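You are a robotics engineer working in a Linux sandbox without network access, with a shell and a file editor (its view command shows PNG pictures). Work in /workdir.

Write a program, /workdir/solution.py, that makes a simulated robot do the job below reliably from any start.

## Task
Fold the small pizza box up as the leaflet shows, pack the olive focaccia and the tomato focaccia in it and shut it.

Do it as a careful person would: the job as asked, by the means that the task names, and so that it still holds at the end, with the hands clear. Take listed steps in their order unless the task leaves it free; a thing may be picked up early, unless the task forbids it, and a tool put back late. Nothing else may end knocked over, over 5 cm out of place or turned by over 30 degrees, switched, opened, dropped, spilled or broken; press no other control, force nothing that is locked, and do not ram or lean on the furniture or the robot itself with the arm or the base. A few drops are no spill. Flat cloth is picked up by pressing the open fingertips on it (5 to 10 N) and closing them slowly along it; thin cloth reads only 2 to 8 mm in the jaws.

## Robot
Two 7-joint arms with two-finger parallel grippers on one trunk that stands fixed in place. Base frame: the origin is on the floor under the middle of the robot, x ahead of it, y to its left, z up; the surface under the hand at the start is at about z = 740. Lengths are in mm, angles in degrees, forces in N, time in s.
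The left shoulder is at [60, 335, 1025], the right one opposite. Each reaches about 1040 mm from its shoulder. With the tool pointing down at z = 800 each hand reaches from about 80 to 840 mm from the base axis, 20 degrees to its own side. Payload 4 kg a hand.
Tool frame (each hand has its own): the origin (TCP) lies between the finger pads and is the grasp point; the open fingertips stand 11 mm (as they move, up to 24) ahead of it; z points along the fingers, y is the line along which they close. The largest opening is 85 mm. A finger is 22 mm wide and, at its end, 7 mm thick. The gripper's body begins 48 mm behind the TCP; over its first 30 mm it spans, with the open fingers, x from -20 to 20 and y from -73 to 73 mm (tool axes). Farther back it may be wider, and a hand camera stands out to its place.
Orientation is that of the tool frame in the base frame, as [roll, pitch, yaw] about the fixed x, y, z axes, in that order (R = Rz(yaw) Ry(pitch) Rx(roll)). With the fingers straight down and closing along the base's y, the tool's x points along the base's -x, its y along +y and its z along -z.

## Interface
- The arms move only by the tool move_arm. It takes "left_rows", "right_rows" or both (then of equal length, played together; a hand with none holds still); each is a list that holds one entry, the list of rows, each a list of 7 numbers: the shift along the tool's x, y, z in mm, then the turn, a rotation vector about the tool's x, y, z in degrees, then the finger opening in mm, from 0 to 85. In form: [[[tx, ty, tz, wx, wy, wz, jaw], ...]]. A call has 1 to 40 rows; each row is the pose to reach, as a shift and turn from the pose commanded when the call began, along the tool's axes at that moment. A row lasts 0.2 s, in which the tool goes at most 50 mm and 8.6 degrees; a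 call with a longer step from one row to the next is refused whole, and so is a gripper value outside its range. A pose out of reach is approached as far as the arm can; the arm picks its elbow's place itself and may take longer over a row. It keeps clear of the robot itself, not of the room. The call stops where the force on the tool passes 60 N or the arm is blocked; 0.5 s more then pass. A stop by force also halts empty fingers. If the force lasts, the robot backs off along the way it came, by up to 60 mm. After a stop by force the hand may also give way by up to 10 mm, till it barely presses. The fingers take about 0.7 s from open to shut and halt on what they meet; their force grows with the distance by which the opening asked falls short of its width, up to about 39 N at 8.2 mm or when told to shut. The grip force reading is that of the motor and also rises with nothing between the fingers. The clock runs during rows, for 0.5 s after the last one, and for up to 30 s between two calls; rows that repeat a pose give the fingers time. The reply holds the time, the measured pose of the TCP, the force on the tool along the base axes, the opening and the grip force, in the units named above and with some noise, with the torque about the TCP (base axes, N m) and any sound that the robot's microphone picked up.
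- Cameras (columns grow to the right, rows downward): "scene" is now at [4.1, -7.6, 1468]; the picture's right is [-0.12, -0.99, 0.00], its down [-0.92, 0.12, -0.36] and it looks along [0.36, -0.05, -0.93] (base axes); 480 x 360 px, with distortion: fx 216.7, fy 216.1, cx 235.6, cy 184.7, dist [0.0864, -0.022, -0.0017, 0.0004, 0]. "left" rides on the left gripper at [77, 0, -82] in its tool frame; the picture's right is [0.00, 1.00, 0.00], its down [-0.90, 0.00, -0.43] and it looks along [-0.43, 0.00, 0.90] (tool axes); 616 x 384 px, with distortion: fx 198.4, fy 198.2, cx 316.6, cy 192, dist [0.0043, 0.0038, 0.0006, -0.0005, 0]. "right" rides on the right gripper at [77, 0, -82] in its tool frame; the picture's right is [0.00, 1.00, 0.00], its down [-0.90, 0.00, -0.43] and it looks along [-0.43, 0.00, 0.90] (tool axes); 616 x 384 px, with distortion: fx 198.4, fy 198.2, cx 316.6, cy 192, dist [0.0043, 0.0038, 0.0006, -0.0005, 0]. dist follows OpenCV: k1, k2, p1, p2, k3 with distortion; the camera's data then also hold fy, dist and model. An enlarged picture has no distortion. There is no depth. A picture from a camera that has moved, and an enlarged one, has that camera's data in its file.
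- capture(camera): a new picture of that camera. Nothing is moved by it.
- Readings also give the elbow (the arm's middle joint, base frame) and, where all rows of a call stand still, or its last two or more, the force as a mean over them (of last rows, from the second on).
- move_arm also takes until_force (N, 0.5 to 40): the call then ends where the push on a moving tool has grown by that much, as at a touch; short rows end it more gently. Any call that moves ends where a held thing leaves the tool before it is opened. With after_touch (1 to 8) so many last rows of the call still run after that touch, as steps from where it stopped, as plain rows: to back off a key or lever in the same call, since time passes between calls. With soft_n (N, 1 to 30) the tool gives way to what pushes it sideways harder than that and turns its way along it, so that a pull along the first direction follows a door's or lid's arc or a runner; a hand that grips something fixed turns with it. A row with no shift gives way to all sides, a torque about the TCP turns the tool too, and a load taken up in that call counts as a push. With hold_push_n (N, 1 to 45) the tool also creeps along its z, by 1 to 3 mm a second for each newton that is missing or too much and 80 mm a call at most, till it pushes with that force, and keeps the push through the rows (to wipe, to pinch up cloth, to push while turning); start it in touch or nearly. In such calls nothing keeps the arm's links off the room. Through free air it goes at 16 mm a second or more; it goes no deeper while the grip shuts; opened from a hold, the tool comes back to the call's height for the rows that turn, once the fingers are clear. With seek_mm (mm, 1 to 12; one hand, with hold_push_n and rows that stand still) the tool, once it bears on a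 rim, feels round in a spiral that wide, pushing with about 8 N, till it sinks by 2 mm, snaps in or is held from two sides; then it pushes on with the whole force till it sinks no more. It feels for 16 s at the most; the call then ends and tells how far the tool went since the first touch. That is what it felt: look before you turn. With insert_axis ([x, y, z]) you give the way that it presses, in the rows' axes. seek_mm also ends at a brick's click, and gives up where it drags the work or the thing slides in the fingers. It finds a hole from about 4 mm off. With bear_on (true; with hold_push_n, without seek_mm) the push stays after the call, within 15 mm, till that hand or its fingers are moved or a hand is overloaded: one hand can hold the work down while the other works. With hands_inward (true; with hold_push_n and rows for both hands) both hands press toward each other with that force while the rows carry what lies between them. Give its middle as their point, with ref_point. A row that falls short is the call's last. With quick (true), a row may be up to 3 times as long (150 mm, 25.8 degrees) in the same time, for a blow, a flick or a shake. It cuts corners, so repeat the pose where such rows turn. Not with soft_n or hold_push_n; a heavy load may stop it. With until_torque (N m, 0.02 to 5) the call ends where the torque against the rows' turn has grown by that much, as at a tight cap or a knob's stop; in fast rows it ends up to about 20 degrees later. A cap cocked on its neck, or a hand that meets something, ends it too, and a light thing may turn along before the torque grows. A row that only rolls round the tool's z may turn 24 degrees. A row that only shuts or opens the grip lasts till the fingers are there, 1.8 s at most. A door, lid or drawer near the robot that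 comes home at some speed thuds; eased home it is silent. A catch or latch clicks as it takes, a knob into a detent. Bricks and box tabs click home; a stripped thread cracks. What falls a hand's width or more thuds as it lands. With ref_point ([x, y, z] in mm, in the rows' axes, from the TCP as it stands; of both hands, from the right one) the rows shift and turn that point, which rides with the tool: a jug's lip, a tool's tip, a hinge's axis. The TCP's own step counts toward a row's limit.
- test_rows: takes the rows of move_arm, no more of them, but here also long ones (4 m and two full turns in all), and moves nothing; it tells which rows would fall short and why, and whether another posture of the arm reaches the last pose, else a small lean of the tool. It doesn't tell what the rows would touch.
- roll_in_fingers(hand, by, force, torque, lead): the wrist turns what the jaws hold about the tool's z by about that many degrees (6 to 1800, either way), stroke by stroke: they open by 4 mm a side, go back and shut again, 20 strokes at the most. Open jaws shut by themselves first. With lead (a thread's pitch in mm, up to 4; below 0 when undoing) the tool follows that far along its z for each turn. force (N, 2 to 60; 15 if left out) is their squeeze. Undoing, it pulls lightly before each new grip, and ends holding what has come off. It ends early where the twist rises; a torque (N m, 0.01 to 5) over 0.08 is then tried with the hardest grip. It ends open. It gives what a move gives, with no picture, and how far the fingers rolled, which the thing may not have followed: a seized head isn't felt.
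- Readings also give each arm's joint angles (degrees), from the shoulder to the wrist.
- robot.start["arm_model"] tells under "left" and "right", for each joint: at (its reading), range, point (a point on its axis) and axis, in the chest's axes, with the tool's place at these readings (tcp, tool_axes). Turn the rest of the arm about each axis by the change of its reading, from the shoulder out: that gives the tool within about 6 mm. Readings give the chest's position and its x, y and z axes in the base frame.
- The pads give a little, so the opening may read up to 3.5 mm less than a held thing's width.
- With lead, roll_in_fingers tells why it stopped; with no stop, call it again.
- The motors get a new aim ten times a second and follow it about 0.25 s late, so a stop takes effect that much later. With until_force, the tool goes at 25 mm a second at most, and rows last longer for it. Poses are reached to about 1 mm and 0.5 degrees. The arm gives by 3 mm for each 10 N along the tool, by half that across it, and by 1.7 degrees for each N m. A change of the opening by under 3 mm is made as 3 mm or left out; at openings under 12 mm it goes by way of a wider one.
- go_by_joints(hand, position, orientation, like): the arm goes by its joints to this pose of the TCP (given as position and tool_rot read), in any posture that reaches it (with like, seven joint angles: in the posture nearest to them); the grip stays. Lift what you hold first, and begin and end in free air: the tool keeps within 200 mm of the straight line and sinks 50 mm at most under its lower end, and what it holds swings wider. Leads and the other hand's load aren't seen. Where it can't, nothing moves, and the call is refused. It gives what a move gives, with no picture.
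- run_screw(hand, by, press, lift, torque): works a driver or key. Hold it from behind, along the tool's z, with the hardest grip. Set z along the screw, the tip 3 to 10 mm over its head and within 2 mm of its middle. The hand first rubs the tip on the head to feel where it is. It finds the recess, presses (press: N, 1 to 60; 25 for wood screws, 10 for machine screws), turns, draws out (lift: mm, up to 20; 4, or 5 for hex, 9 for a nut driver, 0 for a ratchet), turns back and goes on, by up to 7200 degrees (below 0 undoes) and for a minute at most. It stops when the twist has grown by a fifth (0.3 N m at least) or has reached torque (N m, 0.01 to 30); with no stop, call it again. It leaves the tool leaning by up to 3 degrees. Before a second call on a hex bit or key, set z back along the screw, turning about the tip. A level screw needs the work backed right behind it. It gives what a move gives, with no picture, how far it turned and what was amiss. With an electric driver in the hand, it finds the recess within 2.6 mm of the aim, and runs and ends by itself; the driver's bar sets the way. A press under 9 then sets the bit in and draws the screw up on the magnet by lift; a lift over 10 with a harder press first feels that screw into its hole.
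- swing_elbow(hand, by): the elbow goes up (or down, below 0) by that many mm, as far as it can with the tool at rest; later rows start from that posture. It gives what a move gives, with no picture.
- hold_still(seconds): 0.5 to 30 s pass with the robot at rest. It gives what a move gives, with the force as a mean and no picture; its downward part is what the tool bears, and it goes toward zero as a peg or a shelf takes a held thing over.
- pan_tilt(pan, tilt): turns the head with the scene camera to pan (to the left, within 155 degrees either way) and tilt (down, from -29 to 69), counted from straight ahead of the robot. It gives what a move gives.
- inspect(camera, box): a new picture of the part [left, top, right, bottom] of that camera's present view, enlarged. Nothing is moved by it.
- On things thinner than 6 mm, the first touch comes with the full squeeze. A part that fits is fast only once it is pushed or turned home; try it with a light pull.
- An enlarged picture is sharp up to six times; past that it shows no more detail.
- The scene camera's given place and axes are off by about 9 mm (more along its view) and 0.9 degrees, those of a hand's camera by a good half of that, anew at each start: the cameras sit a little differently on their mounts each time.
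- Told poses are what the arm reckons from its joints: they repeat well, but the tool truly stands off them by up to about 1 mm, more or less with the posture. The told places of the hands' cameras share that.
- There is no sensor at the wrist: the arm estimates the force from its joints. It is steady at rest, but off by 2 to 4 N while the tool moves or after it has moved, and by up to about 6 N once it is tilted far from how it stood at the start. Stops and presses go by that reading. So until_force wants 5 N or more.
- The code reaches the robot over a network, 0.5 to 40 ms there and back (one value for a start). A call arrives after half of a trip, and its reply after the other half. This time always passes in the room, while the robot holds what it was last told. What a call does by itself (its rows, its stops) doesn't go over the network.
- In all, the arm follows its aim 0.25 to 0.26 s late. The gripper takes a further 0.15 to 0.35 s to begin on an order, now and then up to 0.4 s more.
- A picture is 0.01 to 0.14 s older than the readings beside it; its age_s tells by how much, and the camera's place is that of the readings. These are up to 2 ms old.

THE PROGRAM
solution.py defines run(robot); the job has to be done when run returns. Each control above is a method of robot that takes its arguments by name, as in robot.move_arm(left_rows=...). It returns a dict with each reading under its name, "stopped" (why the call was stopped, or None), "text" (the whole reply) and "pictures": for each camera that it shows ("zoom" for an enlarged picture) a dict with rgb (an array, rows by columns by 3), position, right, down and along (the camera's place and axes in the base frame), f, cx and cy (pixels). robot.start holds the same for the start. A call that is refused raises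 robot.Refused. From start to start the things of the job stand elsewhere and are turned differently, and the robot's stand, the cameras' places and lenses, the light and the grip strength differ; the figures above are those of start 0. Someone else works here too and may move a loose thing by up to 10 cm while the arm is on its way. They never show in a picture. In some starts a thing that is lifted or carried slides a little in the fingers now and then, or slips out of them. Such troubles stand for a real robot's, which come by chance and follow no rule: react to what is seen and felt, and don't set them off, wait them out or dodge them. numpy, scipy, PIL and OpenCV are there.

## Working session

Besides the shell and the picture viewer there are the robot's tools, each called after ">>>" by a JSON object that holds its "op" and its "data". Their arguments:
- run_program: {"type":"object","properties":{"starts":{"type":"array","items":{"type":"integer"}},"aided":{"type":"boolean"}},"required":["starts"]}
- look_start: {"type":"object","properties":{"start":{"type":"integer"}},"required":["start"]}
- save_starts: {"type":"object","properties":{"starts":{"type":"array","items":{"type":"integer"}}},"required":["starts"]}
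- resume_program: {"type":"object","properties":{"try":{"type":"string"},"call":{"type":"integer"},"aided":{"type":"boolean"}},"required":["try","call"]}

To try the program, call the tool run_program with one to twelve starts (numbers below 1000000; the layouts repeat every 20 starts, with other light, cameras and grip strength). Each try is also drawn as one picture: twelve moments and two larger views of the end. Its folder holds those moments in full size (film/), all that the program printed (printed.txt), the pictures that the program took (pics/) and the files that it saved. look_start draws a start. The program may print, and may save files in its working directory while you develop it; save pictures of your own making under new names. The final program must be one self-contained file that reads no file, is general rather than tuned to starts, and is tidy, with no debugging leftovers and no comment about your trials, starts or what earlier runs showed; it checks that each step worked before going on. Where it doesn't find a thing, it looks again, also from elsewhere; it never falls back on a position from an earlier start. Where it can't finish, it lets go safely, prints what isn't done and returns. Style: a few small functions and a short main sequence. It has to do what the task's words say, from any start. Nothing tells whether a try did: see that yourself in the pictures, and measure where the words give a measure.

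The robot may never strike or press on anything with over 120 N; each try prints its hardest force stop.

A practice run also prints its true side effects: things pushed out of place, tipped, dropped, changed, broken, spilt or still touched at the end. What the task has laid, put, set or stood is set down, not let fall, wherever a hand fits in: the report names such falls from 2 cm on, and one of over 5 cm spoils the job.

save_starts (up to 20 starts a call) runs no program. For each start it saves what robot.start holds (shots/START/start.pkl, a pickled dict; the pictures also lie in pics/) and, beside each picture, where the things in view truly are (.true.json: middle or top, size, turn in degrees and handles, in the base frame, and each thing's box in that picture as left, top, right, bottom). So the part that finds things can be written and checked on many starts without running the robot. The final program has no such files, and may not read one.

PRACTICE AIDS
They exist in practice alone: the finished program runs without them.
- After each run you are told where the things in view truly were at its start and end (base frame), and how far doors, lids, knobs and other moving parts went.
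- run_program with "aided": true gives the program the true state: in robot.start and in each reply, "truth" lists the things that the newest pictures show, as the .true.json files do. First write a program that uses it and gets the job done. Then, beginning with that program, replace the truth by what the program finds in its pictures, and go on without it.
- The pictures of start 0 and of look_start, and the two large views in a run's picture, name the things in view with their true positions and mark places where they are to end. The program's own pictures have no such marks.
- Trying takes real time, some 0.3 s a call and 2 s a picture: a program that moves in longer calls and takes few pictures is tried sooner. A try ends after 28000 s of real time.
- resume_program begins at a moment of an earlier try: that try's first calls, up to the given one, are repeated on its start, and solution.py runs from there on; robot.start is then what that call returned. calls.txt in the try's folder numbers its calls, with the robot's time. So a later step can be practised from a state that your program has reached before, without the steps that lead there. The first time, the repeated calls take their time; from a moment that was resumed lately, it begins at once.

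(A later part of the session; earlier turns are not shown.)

View /tmp/m.png

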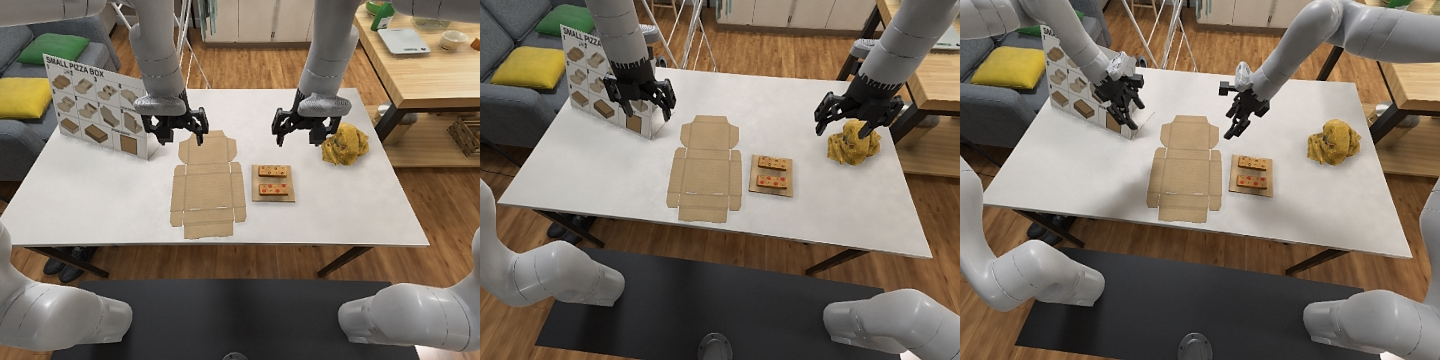

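```bash
cd /workdir; wc -l src/*; ls runs | tail -30
```

```text
  132 src/a_geom.py
  170 src/b_arms.py
  234 src/c_vision.py
  109 src/d_plan.py
  113 src/e_job.py
  185 src/f_fold.py
  239 src/g_pack.py
 1182 total
047_start7
047_start9
048_start21
048_start22
048_start24
048_start26
048_start29
048_start30
048_start32
048_start35
048_start36
048_start37
049_start36
050_start35
051_start35
052_start35
053_start35
054_start35
055_start20
055_start23
055_start25
055_start28
055_start31
055_start33
055_start34
055_start38
055_start39
055_start41
055_start49
055_start56
```

```bash
cd /workdir; cat src/a_geom.py src/b_arms.py
```

```text
"""Fold the small pizza box, pack the two focaccias in it and shut it.

Box frame: origin on the table under the middle of the base, X toward the right side, Y toward the lid.
A waypoint is a pair (tool pose, finger opening).
Folded card springs back by about half, so panels that must stand alone are creased well past square.
"""
import contextlib
import itertools
import re

import cv2
import numpy as np
from scipy import ndimage
from scipy.optimize import least_squares
from scipy.spatial.transform import Rotation
from scipy.stats import siegelslopes

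TABLE = 740.
CARD = 3.
FOCACCIA_HEIGHT = 19.
HANDS = ('left', 'right')
SIDE = {-1: 'left', 1: 'right'}
OTHER = {'left': 'right', 'right': 'left'}
SHOULDER = {'left': np.array([60., 335., 1025.]), 'right': np.array([60., -335., 1025.])}
BASE = np.eye(4)


class Snag(Exception):
    """A step did not go as planned."""


# ---------------------------------------------------------------- geometry

def sin(degrees):
    return np.sin(np.radians(degrees))


def cos(degrees):
    return np.cos(np.radians(degrees))


def unit(vector):
    return np.asarray(vector, float) / np.linalg.norm(vector)


def spin(axis, degrees):
    return Rotation.from_rotvec(unit(axis) * np.radians(degrees)).as_matrix()


def pose(position, rotation=np.eye(3)):
    matrix = np.eye(4)
    matrix[:3, :3], matrix[:3, 3] = rotation, position
    return matrix


def planar(x, y, yaw, z=0.):
    return pose([x, y, z], spin([0, 0, 1], yaw))


def place_of(frame):
    """The x, y and yaw of a frame that lies flat."""
    return np.array([*frame[:2, 3], np.degrees(np.arctan2(frame[1, 0], frame[0, 0]))])


def change_to(frame, place):
    """The shift and the shortest turn that bring a flat frame to a place."""
    change = place - place_of(frame)
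    return np.array([*change[:2], (change[2] + 180) % 360 - 180])


def apply(frame, points):
    return np.asarray(points, float) @ frame[:3, :3].T + frame[:3, 3]


def carried(places, points):
    """Where the points of a thing lie, for each of an array of its places (x, y, yaw) on the table."""
    x, y, yaw = np.moveaxis(places[..., None, :], -1, 0)
    u, v, z = np.transpose(points)[:3]
    return np.stack([x + u * cos(yaw) - v * sin(yaw), y + u * sin(yaw) + v * cos(yaw), TABLE + z + 0 * x], -1)


def grid(*axes):
    return np.stack(np.meshgrid(*axes), -1).reshape(-1, len(axes))


def mirrored(half):
    return half + [(-x, y) for x, y in reversed(half)]


# Panel: (parent, point of the hinge, direction away from the hinge, outline), as the blank lies flat.
PANELS = {
    'base': (None, (0, 0), (1, 0), mirrored([(89, -81), (89, 82)])),
    'front wall': ('base', (0, -81), (0, -1), mirrored([(90.5, -81), (90.5, -130)])),
    'wall top': ('front wall', (0, -130), (0, -1), mirrored([(87, -130), (87, -137)])),
    'inner wall': ('wall top', (0, -137), (0, -1), mirrored([(87, -137), (83.5, -185), (66, -188)])),
    'back wall': ('base', (0, 82), (0, 1), mirrored([(90.5, 82), (90.5, 131)])),
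    'lid': ('back wall', (0, 131), (0, 1), mirrored([(84.5, 131), (84.5, 284)])),
    'lid flap': ('lid', (0, 284), (0, 1), mirrored([(79.5, 284), (67.5, 324.5)])),
}
PANELS.update({
    f'{side} {name}': (parent.format(side), (s * hinge[0], hinge[1]), (s * away[0], away[1]),
                       [(s * x, y) for x, y in outline])
    for s, side in SIDE.items() for name, parent, hinge, away, outline in (
        ('side', 'base', (89, 0), (1, 0), [(89, -78), (138.5, -78), (138.5, 78.5), (89, 78.5)]),
        ('front ear', '{} side', (0, -78), (0, -1),
         [(92, -78), (136.5, -78), (136.5, -118), (127.5, -137.5), (92, -137.5)]),
        ('back ear', '{} side', (0, 78.5), (0, 1),
         [(92.5, 78.5), (136, 78.5), (136, 114), (126, 134.5), (92.5, 134.5)]),
        ('lid wing', 'lid', (84.5, 0), (1, 0),
         [(84.5, 137), (91, 138), (98.5, 142), (109.5, 153), (117.5, 165), (125.3, 182), (125.3, 261), (84.5, 277)]))})


def panel_frames(box, folds):
    """What carries each panel from its place in the flat blank, for a box frame and the angles of the creases."""
    frames = {}
    for name, (parent, hinge, away, _) in PANELS.items():
        pivot, turn = np.array([*hinge, CARD / 2]), spin([away[1], -away[0], 0], folds.get(name, 0))
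        frames[name] = frames.get(parent, box) @ pose(pivot - turn @ pivot, turn)
    return np.array(list(frames.values()))


def slabs(box, folds):
    """The corners of both faces of every panel."""
    return [apply(frame, [[(x, y, z) for x, y in outline] for z in (0, CARD)])
            for frame, (*_, outline) in zip(panel_frames(box, folds), PANELS.values())]


def lid_point(wall, lid, along, inward=0.):
    """A point of the lid in the box frame, for the angles of the back wall and the lid."""
    slope = wall + lid
    return np.array([0, 82 + 49 * cos(wall) + along * cos(slope) - inward * sin(slope),
                     CARD / 2 + 49 * sin(wall) + along * sin(slope) + inward * cos(slope)])


# ---------------------------------------------------------------- moving

DOWN = np.diag([1., -1., -1.])
# The camera's bearing is kept within a full turn from this one, so that the wrist never winds past its stop.
LEAST_BEARING = {'left': -220., 'right': -140.}
CLEAR_HEIGHT = TABLE + 140


def lean(toward, degrees, camera):
    """A tool rotation: fingers down, the wrist leaning toward one (x, y) direction, the camera toward another."""
    z = -unit([*toward, 0]) * sin(degrees) - [0, 0, cos(degrees)]
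    x = unit([*camera, 0] - z * (z[:2] @ camera))
    return np.column_stack([x, np.cross(z, x), z])


def tip(jaw):
    """How far the fingertips stand ahead of the TCP."""
    return np.sqrt(57 ** 2 - (jaw / 2 - 5.5) ** 2) - 32.7


def tips_at(frame, rotation, jaw, point, offset=(0, 0)):
    """The waypoint that puts the middle of the fingertips, offset along the tool's x and y, at a point of a frame."""
    return frame @ pose(point - rotation @ [*offset, tip(jaw)], rotation), jaw


def pad_at(frame, rotation, jaw, point, toward):
    """The waypoint that puts the end of the pad that lies toward an (x, y) direction at a point of a frame."""
    return tips_at(frame, rotation, jaw, point, (0, np.sign(rotation[:2, 1] @ toward) * jaw / 2))


def shifted(waypoint, shift):
    return pose(shift) @ waypoint[0], waypoint[1]


def with_jaw(waypoint, jaw):
    return waypoint[0], jaw


def to_coordinates(hand, tool):
    """Position, tilt from straight down (a rotation vector) and the camera's bearing, in mm and degrees."""
    axis = np.cross([0, 0, -1], tool[:3, 2])
    tilt = axis / max(np.linalg.norm(axis), 1e-9) * np.degrees(np.arctan2(np.linalg.norm(axis), -tool[2, 2]))
    x, y, _ = Rotation.from_rotvec(-tilt, degrees=True).apply(tool[:3, 0].copy())
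    least = LEAST_BEARING[hand]
    return np.array([*tool[:3, 3], *tilt[:2], (np.degrees(np.arctan2(y, x)) - least) % 360 + least])


def from_coordinates(values):
    tilt = Rotation.from_rotvec([*values[3:5], 0], degrees=True).as_matrix()
    return pose(values[:3], tilt @ spin([0, 0, 1], values[5]) @ DOWN)


def step_between(start, end):
    """The shift and the turn that lead from one tool pose to another, in the axes of the first."""
    change = np.linalg.inv(start) @ end
    return change[:3, 3], Rotation.from_matrix(change[:3, :3]).as_rotvec(degrees=True)


class Arms:
    """Both arms, moved along waypoints."""

    def __init__(self, robot):
        self.robot, self.state = robot, robot.start
        self.goal = {hand: (self.tool(hand), min(85., self.opening(hand))) for hand in HANDS}

    def tool(self, hand):
        rotation = Rotation.from_euler('xyz', self.state[f'{hand}_tool_rot'], degrees=True)
        return pose(self.state[f'{hand}_position'], rotation.as_matrix())

    def force(self, hand):
        return np.array(self.state[f'{hand}_contact_force'])

    def opening(self, hand):
        return float(self.state[f'{hand}_opening'])

    def lifted(self, hand, height=CLEAR_HEIGHT):
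        return shifted(self.goal[hand], [0, 0, max(0, height - self.goal[hand][0][2, 3])])

    def wait(self, seconds):
        self.state = self.robot.hold_still(seconds=seconds)

    def unwind(self):
        """Turn the cameras ahead and the elbows outward: then the wrists can roll and the hands work side by side."""
        for s, hand in SIDE.items():
            self.state = self.robot.go_by_joints(hand=hand, position=[430, -s * 230, 1080], orientation=[180, 0, 0],
                                                 like=[-25, 24, -68, 85, 22, 85, -43])
            self.goal[hand] = self.tool(hand), 85

    def spread(self):
        """Swing the elbows back out, with the hands where they are."""
        for hand in HANDS:
            with contextlib.suppress(self.robot.Refused):
                self.state = self.robot.go_by_joints(
                    hand=hand, position=self.state[f'{hand}_position'], orientation=self.state[f'{hand}_tool_rot'],
                    like=[-25, 55, -80, 85, 38, 66, self.state[f'{hand}_joint angles'][6]])
                self.goal[hand] = self.tool(hand), self.goal[hand][1]

    def divide(self, ways, step, turn):
        """Cut the waypoints of the hands into rows of at most step mm and turn degrees, played together."""
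        rows, last = [], dict(self.goal)
        for index in range(max(map(len, ways.values()))):
            ends = {hand: way[min(index, len(way) - 1)] for hand, way in ways.items()}
            spans = {hand: (to_coordinates(hand, last[hand][0]), to_coordinates(hand, ends[hand][0])) for hand in ways}
            count = int(np.ceil(max(max(np.linalg.norm((b - a)[:3]) / step, np.linalg.norm((b - a)[3:]) / turn, .1)
                                    for a, b in spans.values()) - 1e-6))
            rows += [{hand: (from_coordinates(a + (b - a) * k / count), ends[hand][1]) for hand, (a, b) in spans.items()}
                     for k in range(1, count + 1)]
            last = ends
        return rows

    def send(self, rows):
        """Play as many rows as fit into one call; returns their number."""
        steps = {hand: [] for hand in rows[0]}
        for row in rows[:40]:
            moves = {hand: step_between(self.goal[hand][0], tool) for hand, (tool, _) in row.items()}
            if max(np.linalg.norm(turn) for _, turn in moves.values()) > 160:
                break
            for hand, (shift, turn) in moves.items():
                steps[hand].append([float(value) for value in (*shift, *turn, row[hand][1])])
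        self.state = self.robot.move_arm(**{f'{hand}_rows': [rows] for hand, rows in steps.items()})
        count = min(map(len, steps.values()))
        self.goal.update(rows[count - 1])
        return count

    def go(self, ways, step=45., turn=8., carrying=False):
        """Move the hands along their waypoints; a stop or a pose well out of reach is a snag."""
        rows, hitches = self.divide(ways, step, turn), 0
        while rows:
            count = self.send(rows)
            stop, short = self.state['stopped'], re.search(r'.*row (\d+):.*short by ([\d.]+).*', self.state['text'])
            if not stop and not short:
                rows = rows[count:]
                continue
            meant, hitches = dict(self.goal), hitches + 1
            self.goal.update({hand: (self.tool(hand), meant[hand][1]) for hand in (HANDS if stop else ways)})
            # Card that only lay against both fingers also counts as a held thing.
            if stop and 'held thing left' in stop and not carrying and hitches < 6:
                rest = rows[int(re.search(r'row (\d+)', stop)[1]) - 1:]
            elif not stop and float(short[2]) < 12 and hitches < 4:
                rest = rows[int(short[1]):]
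            else:
                raise Snag(stop or short[0])
            rows = self.divide({hand: [row.get(hand, meant[hand]) for row in rest] for hand in HANDS}, step, turn)

    def move(self, hand, way, **options):
        self.go({hand: way}, **options)

    def let_go(self):
        """Open the hands a little and draw them back; the one that presses hardest goes last, as the card may spring."""
        for hand in sorted(HANDS, key=lambda hand: self.force(hand)[2]):
            loose = self.tool(hand), min(85, self.opening(hand) + 12)
            with contextlib.suppress(Snag):
                self.move(hand, [loose] * 4 + [shifted(loose, -70 * loose[0][:3, 2])], step=15)

    def press(self, hand, hold, force, bias=(0, 0, 0)):
        """Press on the card at hold(height) with about that force, using the give of the arm."""
        def sunk(depth):
            to_shoulder = unit((SHOULDER[hand] - hold(5)[0][:3, 3]) * [1, 1, 0])
            return shifted(hold(5), to_shoulder * depth / 4 - [0, 0, depth])

        depth, stiffness = 10, 2.6
        self.move(hand, [hold(8), sunk(depth)], step=7)
        for _ in range(2):
            felt, before = self.force(hand)[2], depth
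            depth = np.clip(depth + (force - felt) / stiffness, 6, 32)
            self.move(hand, [shifted(sunk(depth), bias)], step=5)
            if depth > before + 2:
                stiffness = np.clip((self.force(hand)[2] - felt) / (depth - before), 1.6, 4)
```

```bash
cd /workdir; cat src/e_job.py src/f_fold.py
```

```text
# ---------------------------------------------------------------- finding and placing the box

class Job:
    """The robot, with what it knows of the box and of the room round it."""

    def __init__(self, robot):
        self.robot, self.arms = robot, Arms(robot)
        self.mounts = dict.fromkeys(('scene', *HANDS), BASE)
        self.box, self.folds, self.room, self.held_at = None, {}, None, None

    def view(self, camera):
        return View(self.robot.capture(camera=camera)['pictures'][camera], self.mounts[camera])

    def views_from_above(self, ahead=False, middle=70):
        """Both hand cameras look straight down on the box, turned toward each other or ahead."""
        ways = {}
        for s, hand in SIDE.items():
            camera = np.array([1, 0] if ahead else [0, s])
            spot = apply(self.box, [0, middle, 223]) + [0, -s * 110, 0] - np.array([*camera, 0]) * 35
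            ways[hand] = [self.arms.lifted(hand)] + [(pose(spot, lean(-camera, 25, camera)), 85)] * 2
        self.arms.go(ways)
        self.arms.spread()
        return [self.view(hand) for hand in HANDS]

    def look(self, meant=()):
        """Find the box again and read the creases that were meant to reach the given angles."""
        for middle in (70, 0, 120):
            views = self.views_from_above(middle=middle)
            box, folds, share = explain(views, self.room.edge, self.box, self.folds, dict(meant))
            if share > .3:
                self.box, self.folds = box, folds
                return
        raise Snag('the box is not seen clearly')

    def hold_down(self, helper, hold, force, worker, start, bias=(0, 0, 0)):
        """Bring the worker to start(25) while the helper presses the card on the table."""
        self.arms.go({hand: [self.arms.lifted(hand), at(120), at(25)] for hand, at in ((worker, start), (helper, hold))})
        self.held_at = hold(5)[0][:3, 3]
        self.arms.press(helper, hold, force, self.box[:3, :3] @ bias)
        self.follow(helper)

    def follow(self, helper):
        """The box shifts with the fingers that press on it."""
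        before, self.held_at = self.held_at, self.arms.tool(helper)[:3, 3]
        self.box = pose((self.held_at - before) * [1, 1, 0]) @ self.box


def find_blank(job):
    """Find the flat blank, and measure on it how the three cameras sit on their mounts; returns the views taken."""
    job.arms.unwind()
    for pan in (8, -15, 30):
        job.robot.pan_tilt(pan=pan, tilt=60)
        overview = job.view('scene')
        job.box = search_box([overview], planar(500, 0, 0, TABLE), {}, 450, range(-180, 180, 5))
        cameras = [*zip(job.views_from_above(ahead=True), job.views_from_above()), [job.view('scene')]]
        views = [view for group in cameras for view in group]
        job.box = search_box(views[:4], job.box, {}, 130, range(-6, 7, 3))
        job.box, _, share = fit_box(views, job.box, {}, cameras=cameras)
        if share > .5:
            for name, (view, *_) in zip((*HANDS, 'scene'), cameras):
                job.mounts[name] = np.linalg.inv(view.told) @ view.frame
            overview.frame = overview.told @ job.mounts['scene']
            return [overview, *cameras[2], *cameras[0]]
    raise Snag('the flat box is not found')


def survey(job, views):
    """Find the edge of the table and, in the first of the views that shows it, the leaflet."""
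    edge = find_table_edge(views[0])
    leaflets = (find_leaflet(view, edge) for view in views)
    job.room = Room(edge, next((frame for frame in leaflets if frame is not None), None))


def drag_blank(job, place):
    """Slide the flat blank under a fingertip of each hand; it lags behind them, most of all in turning."""
    start, change = place_of(job.box), change_to(job.box, place) * [1.12, 1.12, 1.2]

    def tips(s, share, z):
        spot = [0, 20, z] + spin([0, 0, 1], -start[2] - change[2] / 2) @ [0, -s * 114, 0]
        rotation = spin([0, 0, 1], change[2] * (share - .5)) @ lean([0, -s], 12, [0, s])
        return tips_at(BASE, rotation, 0, apply(planar(*start + change * share, TABLE), spot))

    for step, stops in ((45, [(0, 100), (0, 20)]), (7, [(0, 8), (0, -1)]),
                        (14, [(share, -1) for share in np.linspace(0, 1, 7)[1:]] + [(1, 20)])):
        job.arms.go({hand: [tips(s, *stop) for stop in stops] for s, hand in SIDE.items()}, step=step)
    job.box = planar(*place, TABLE)


def carry_tray(job, place):
    """Slide the box by its locked front wall."""
    def tips(box, z, jaw):
        return tips_at(box, lean([0, -1], 0, [-1, 0]), jaw, [0, -77.5, z])

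    start, job.box = job.box, planar(*place, TABLE)
    job.arms.move('right', [tips(start, 130, 40), tips(start, 25, 40)])
    job.arms.move('right', [with_jaw(tips(start, 25, 9), 0)] * 4)
    job.arms.move('right', [with_jaw(tips(job.box, 26, 9), 0)] * 2, step=20, turn=4)
    job.arms.move('right', [with_jaw(tips(job.box, 26, 9), 40)] * 4 + [tips(job.box, 130, 40)])


def make_room(job, work, shift):
    """Move the box to where the hands have room for the coming work."""
    job.room.map_clutter(job.view('scene'), slabs(job.box, job.folds))
    for _ in range(16):
        goal = job.room.best_place(job.box, job.folds, *work)
        here, there = job.room.discomfort(np.array([place_of(job.box), goal]), job.folds, *work)
        if here < 1.15 * there + 10 or np.all(abs(change_to(job.box, goal)) < [6, 6, 3]):
            return
        shift(job, job.room.next_place(job.box, job.folds, goal))
        job.look()
    raise Snag('the box does not go to a free place')


# ---------------------------------------------------------------- folding

def holder(job, toward, degrees, camera, jaw, x, y):
    return lambda z: tips_at(job.box, lean(toward, degrees, camera), jaw, [x, y, z])


def crease(job, name, hand, hold, width, top, middle=(0, 0), pause=0, tilt=24, stance=(5, 50)):
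    """Lift a flat panel by its edge with one finger pad and bend it over to about top degrees."""
    arms, now = job.arms, job.folds.get(name, 0)
    _, pivot, away, _ = PANELS[name]
    hinge = planar(*np.add(pivot, middle), np.degrees(np.arctan2(away[1], away[0])))
    outside, radius = width * cos(now) + 9, .68 * width

    def pad(x, z, degrees=5, jaw=50):
        return pad_at(job.box @ hinge, lean([1, 0], degrees, [0, sum(away)]), jaw, [x, 0, z], [1, 0])

    def edge(angle, bite, drop, *stance):
        return pad(width * cos(angle) - bite, width * sin(angle) - drop, *stance)

    def face(angle):
        degrees, jaw = (np.interp(angle, [90, 135], span) for span in ([8, tilt], [50, 34]))
        return pad(radius * cos(angle + 6), 1.5 + radius * sin(angle + 6), degrees, jaw)

    job.hold_down(OTHER[hand], hold, 38, hand, lambda z: pad(outside, z, *stance), [3 * away[0], 3 * away[1], 0])
    if now < 12:
        arms.move(hand, [pad(outside, z, *stance) for z in (6, -3.5)], step=7)
        arms.move(hand, [edge(0, 14, 3.5, *stance)], step=5)
        arms.move(hand, [edge(angle, 14, 3.5, *stance) for angle in range(4, 45, 4)])
        if arms.force(hand) @ (job.box @ hinge)[:3, 0] < 5:
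            raise Snag(f'the edge of the {name} slipped off the finger')
    arms.move(hand, [pad(outside - 1, 22), pad(outside - 1, 2)], step=12)
    arms.move(hand, [pad(outside - 16, 2)] + [edge(angle, 8, width * .29) for angle in range(26, 67, 8) if angle > now]
              + [face(angle) for angle in np.linspace(85, min(top, 138), 6)], step=7)
    if top > 138:
        arms.move(hand, [pad(-radius, z, tilt, 34) for z in (16, np.interp(top, [150, 165, 172], [14, 0, -4]))], step=3)
    if pause:
        arms.wait(pause)
    arms.move(hand, [face(min(top, 130)), pad(0, radius, 10), pad(27, radius, 5), pad(28, 75, 5)], step=14)


def fold_side(job, s):
    crease(job, f'{SIDE[s]} side', SIDE[s], holder(job, [-s, 0], 22, [-s, 0], 85, 5 * s, 0), 49.5, 165, pause=4)


def fold_ears(job, s):
    """Sweep both ears of a side in with the shut fingertips."""
    arms, hand = job.arms, SIDE[s]

    def tips(end, angle, z=18, radius=42):
        return tips_at(job.box, lean([s, 0], 3, [s, 0]), 0,
                       [s * (91 - radius * sin(angle)), end * (78 + radius * cos(angle)), z])

    outside = min(job.folds[f'{hand} front ear'], job.folds[f'{hand} back ear'], -20) - 27
    job.hold_down(OTHER[hand], holder(job, [-s, 0], 25, [-s, 0], 16, -25 * s, 0), 15, hand,
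                  lambda z: tips(-1, outside, max(z, 80), 50))
    for end in (-1, 1):
        arms.move(hand, [tips(end, outside, 80, 50), tips(end, outside, 22, 50)], step=25)
        arms.move(hand, [tips(end, angle) for angle in (-20, 0, 25, 50, 75, 100, 126)], step=10)
        arms.move(hand, [tips(end, angle) for angle in (100, 70, 45, 25)] + [tips(end, 25, 80)], step=18)


def base_holder(job):
    return holder(job, [0, 1], 15, [0, 1], 50, 0, 40)


def curl_front(job):
    """Curl the inner wall over, so that a finger can come down on it once the front wall stands."""
    crease(job, 'inner wall', 'right', base_holder(job), 48, 150, pause=2, tilt=10, stance=(7, 76))


def front_pad(job, y, z, degrees, jaw):
    """The outer pad of the right hand, y from the hinge of the front wall; the wrist leans away from the left arm."""
    rotation = lean([0, -1], degrees, [-1, 0]) @ spin([0, 1, 0], 18 - max(degrees, 0) / 3)
    return pad_at(job.box, rotation, jaw, [20, y - 81, z + 2.5], [0, -1])


def raise_front(job):
    """Push the front wall up with the outer pad, until the inner finger hangs over the inner wall."""
    def pad(angle, gap=0, above=0):
        return front_pad(job, np.interp(angle, [0, 45, 88], [9, 5, -4]) - 56 * cos(angle + 6) - gap,
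                         56 * sin(angle + 6) - np.interp(angle, [0, 44, 88], [10, 16, 13]) + above,
                         np.interp(angle, [0, 88], [15, 30]), 85)

    first = max(job.folds.get('front wall', 0) - 12, 0)
    job.hold_down('left', base_holder(job), 35, 'right', lambda z: pad(first, 35, z - 6), (0, -3, 0))
    job.arms.move('right', [pad(first, 21, 6), pad(first, 15)], step=8)
    job.arms.move('right', [pad(first)], step=5)
    for angles in ((5, 10, 15, 20, 28, 36, 44), (52, 60, 68, 76, 82, 88)):
        job.arms.move('right', [pad(max(angle, first)) for angle in angles], step=8)


def pinch_front(job, z, degrees, gap, jaw):
    y = min(0, (52 - z) * np.tan(np.radians(degrees))) - 1.5
    return with_jaw(front_pad(job, y, z, degrees, gap), jaw)


def double_front(job):
    """Bring the inner wall down over the ears and pinch it shut; rocking the hand eases its tabs over the base."""
    for stop in ((-3, 44, 30, 44), (-9, 40, 18, 40), (-9, 33, 8, 34), (-7, 26, 0, 32)):
        job.follow('left')
        job.arms.move('right', [front_pad(job, *stop)] * 2, step=6)
        if job.arms.force('right')[2] > 29:
            raise Snag('the inner wall sits on the ears')
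    job.follow('left')
    for stop in ((12, -12, 32, 32), (14, -12, 22, 22), (14, -12, 16, 10), (11, -6, 13, 0), (9, 0, 9, 0), (8, 5, 9, 0),
                 (8, 0, 9, 0)):
        job.arms.move('right', [pinch_front(job, *stop)] * 3, step=6)
    for _ in range(4):
        if job.arms.opening('right') < 12.5:
            break
        for stop in ((10, -14, 20, 0), (13, 8, 16, 0), (11, 0, 9, 0)):
            job.arms.move('right', [pinch_front(job, *stop)] * 3, step=6)
    if not 6 < job.arms.opening('right') < 12.5:
        raise Snag('the inner wall does not close on the ears')


def lock_front(job):
    """Press on the wall top with the left hand, which drives the tabs into their slots."""
    def top(z, y=-77):
        return tips_at(job.box, lean([-1, 0], 35, [0, 1]), 0, [-55, y, 55 + z])

    arms = job.arms
    arms.move('right', [pinch_front(job, 2, 0, 9, 0)], step=5)
    arms.move('left', [shifted(arms.goal['left'], [0, 0, 25])], step=10)
    arms.move('left', [top(45, 20), top(35), top(15)], step=25)
    arms.press('left', top, 46)
    arms.move('right', [pinch_front(job, 12, 0, 9, 30)] * 4 + [pinch_front(job, 80, 0, 30, 30)], step=20)
    arms.wait(2)
    arms.move('left', [top(15)], step=12)


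def fold_front(job):
    raise_front(job)
    job.folds.update(dict.fromkeys(('wall top', 'inner wall', 'left front ear', 'right front ear'), 90))
    double_front(job)
    lock_front(job)


def fold_wing(job, s):
    crease(job, f'{SIDE[s]} lid wing', SIDE[s], holder(job, [-s, 0], 22, [-s, 0], 85, -10 * s, 220), 40.8, 172, (0, 222),
           pause=3)


def fold_flap(job):
    """Crease the flap only a little: its spring is what keeps the lid shut."""
    crease(job, 'lid flap', 'left', holder(job, [1, 0], 22, [1, 0], 85, 22, 208), 40.5, 115, (-28, 0))


def tuck_back_ear(job, s):
    """Crease a back ear past square, so that the back wall cannot catch on it."""
    def tips(angle, z=22):
        return tips_at(job.box, lean([s, 0], 3, [0, 1]), 0, [s * (89 - 42 * sin(angle)), 78 + 42 * cos(angle), z])

    job.hold_down(SIDE[-s], holder(job, [-s, 0], 25, [-s, 0], 16, -25 * s, -5), 15, SIDE[s], lambda z: tips(40, z))
    job.arms.move(SIDE[s], [tips(angle) for angle in range(45, 151, 15)], step=10)
    job.arms.wait(1.5)
    job.arms.move(SIDE[s], [tips(angle) for angle in (125, 100, 75, 55)] + [tips(50, 90)], step=18)
    job.folds[f'{SIDE[s]} back ear'] = 95


def raise_back(job):
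    """Pinch the flap and swing the lid up by it, until the back wall stands upright behind its ears."""
    arms = job.arms

    def tips(angle, jaw=0, height=14):
        tilt = .4 * angle - 3
        point = lid_point(angle, min(angle / 4, 12), 153) + [-10, -height * sin(tilt), height * cos(tilt)]
        return tips_at(job.box, spin([1, 0, 0], tilt) @ lean([-1, 0], 15, [-1, 0]), jaw, point)

    for s in (-1, 1):
        tuck_back_ear(job, s)
    job.look()
    first = job.folds.get('back wall', 0)
    job.hold_down('right', holder(job, [.35, -1], 22, [-1, 0], 0, 10, 5), 30, 'left', lambda z: tips(first, 80, z - 3))
    arms.move('left', [tips(first)] * 5)
    for last in (35, 90):
        arms.move('left', [tips(angle) for angle in np.arange(first, last + 1, 5)])
        if np.linalg.norm(arms.force('left')) > 12:
            raise Snag('the back wall is caught on an ear')
        first = last
    arms.wait(5)
    arms.move('left', [tips(angle) for angle in range(85, 49, -5)])
    arms.move('left', [with_jaw(tips(50), 60)] * 4 + [tips(50, 60, 70)])
```

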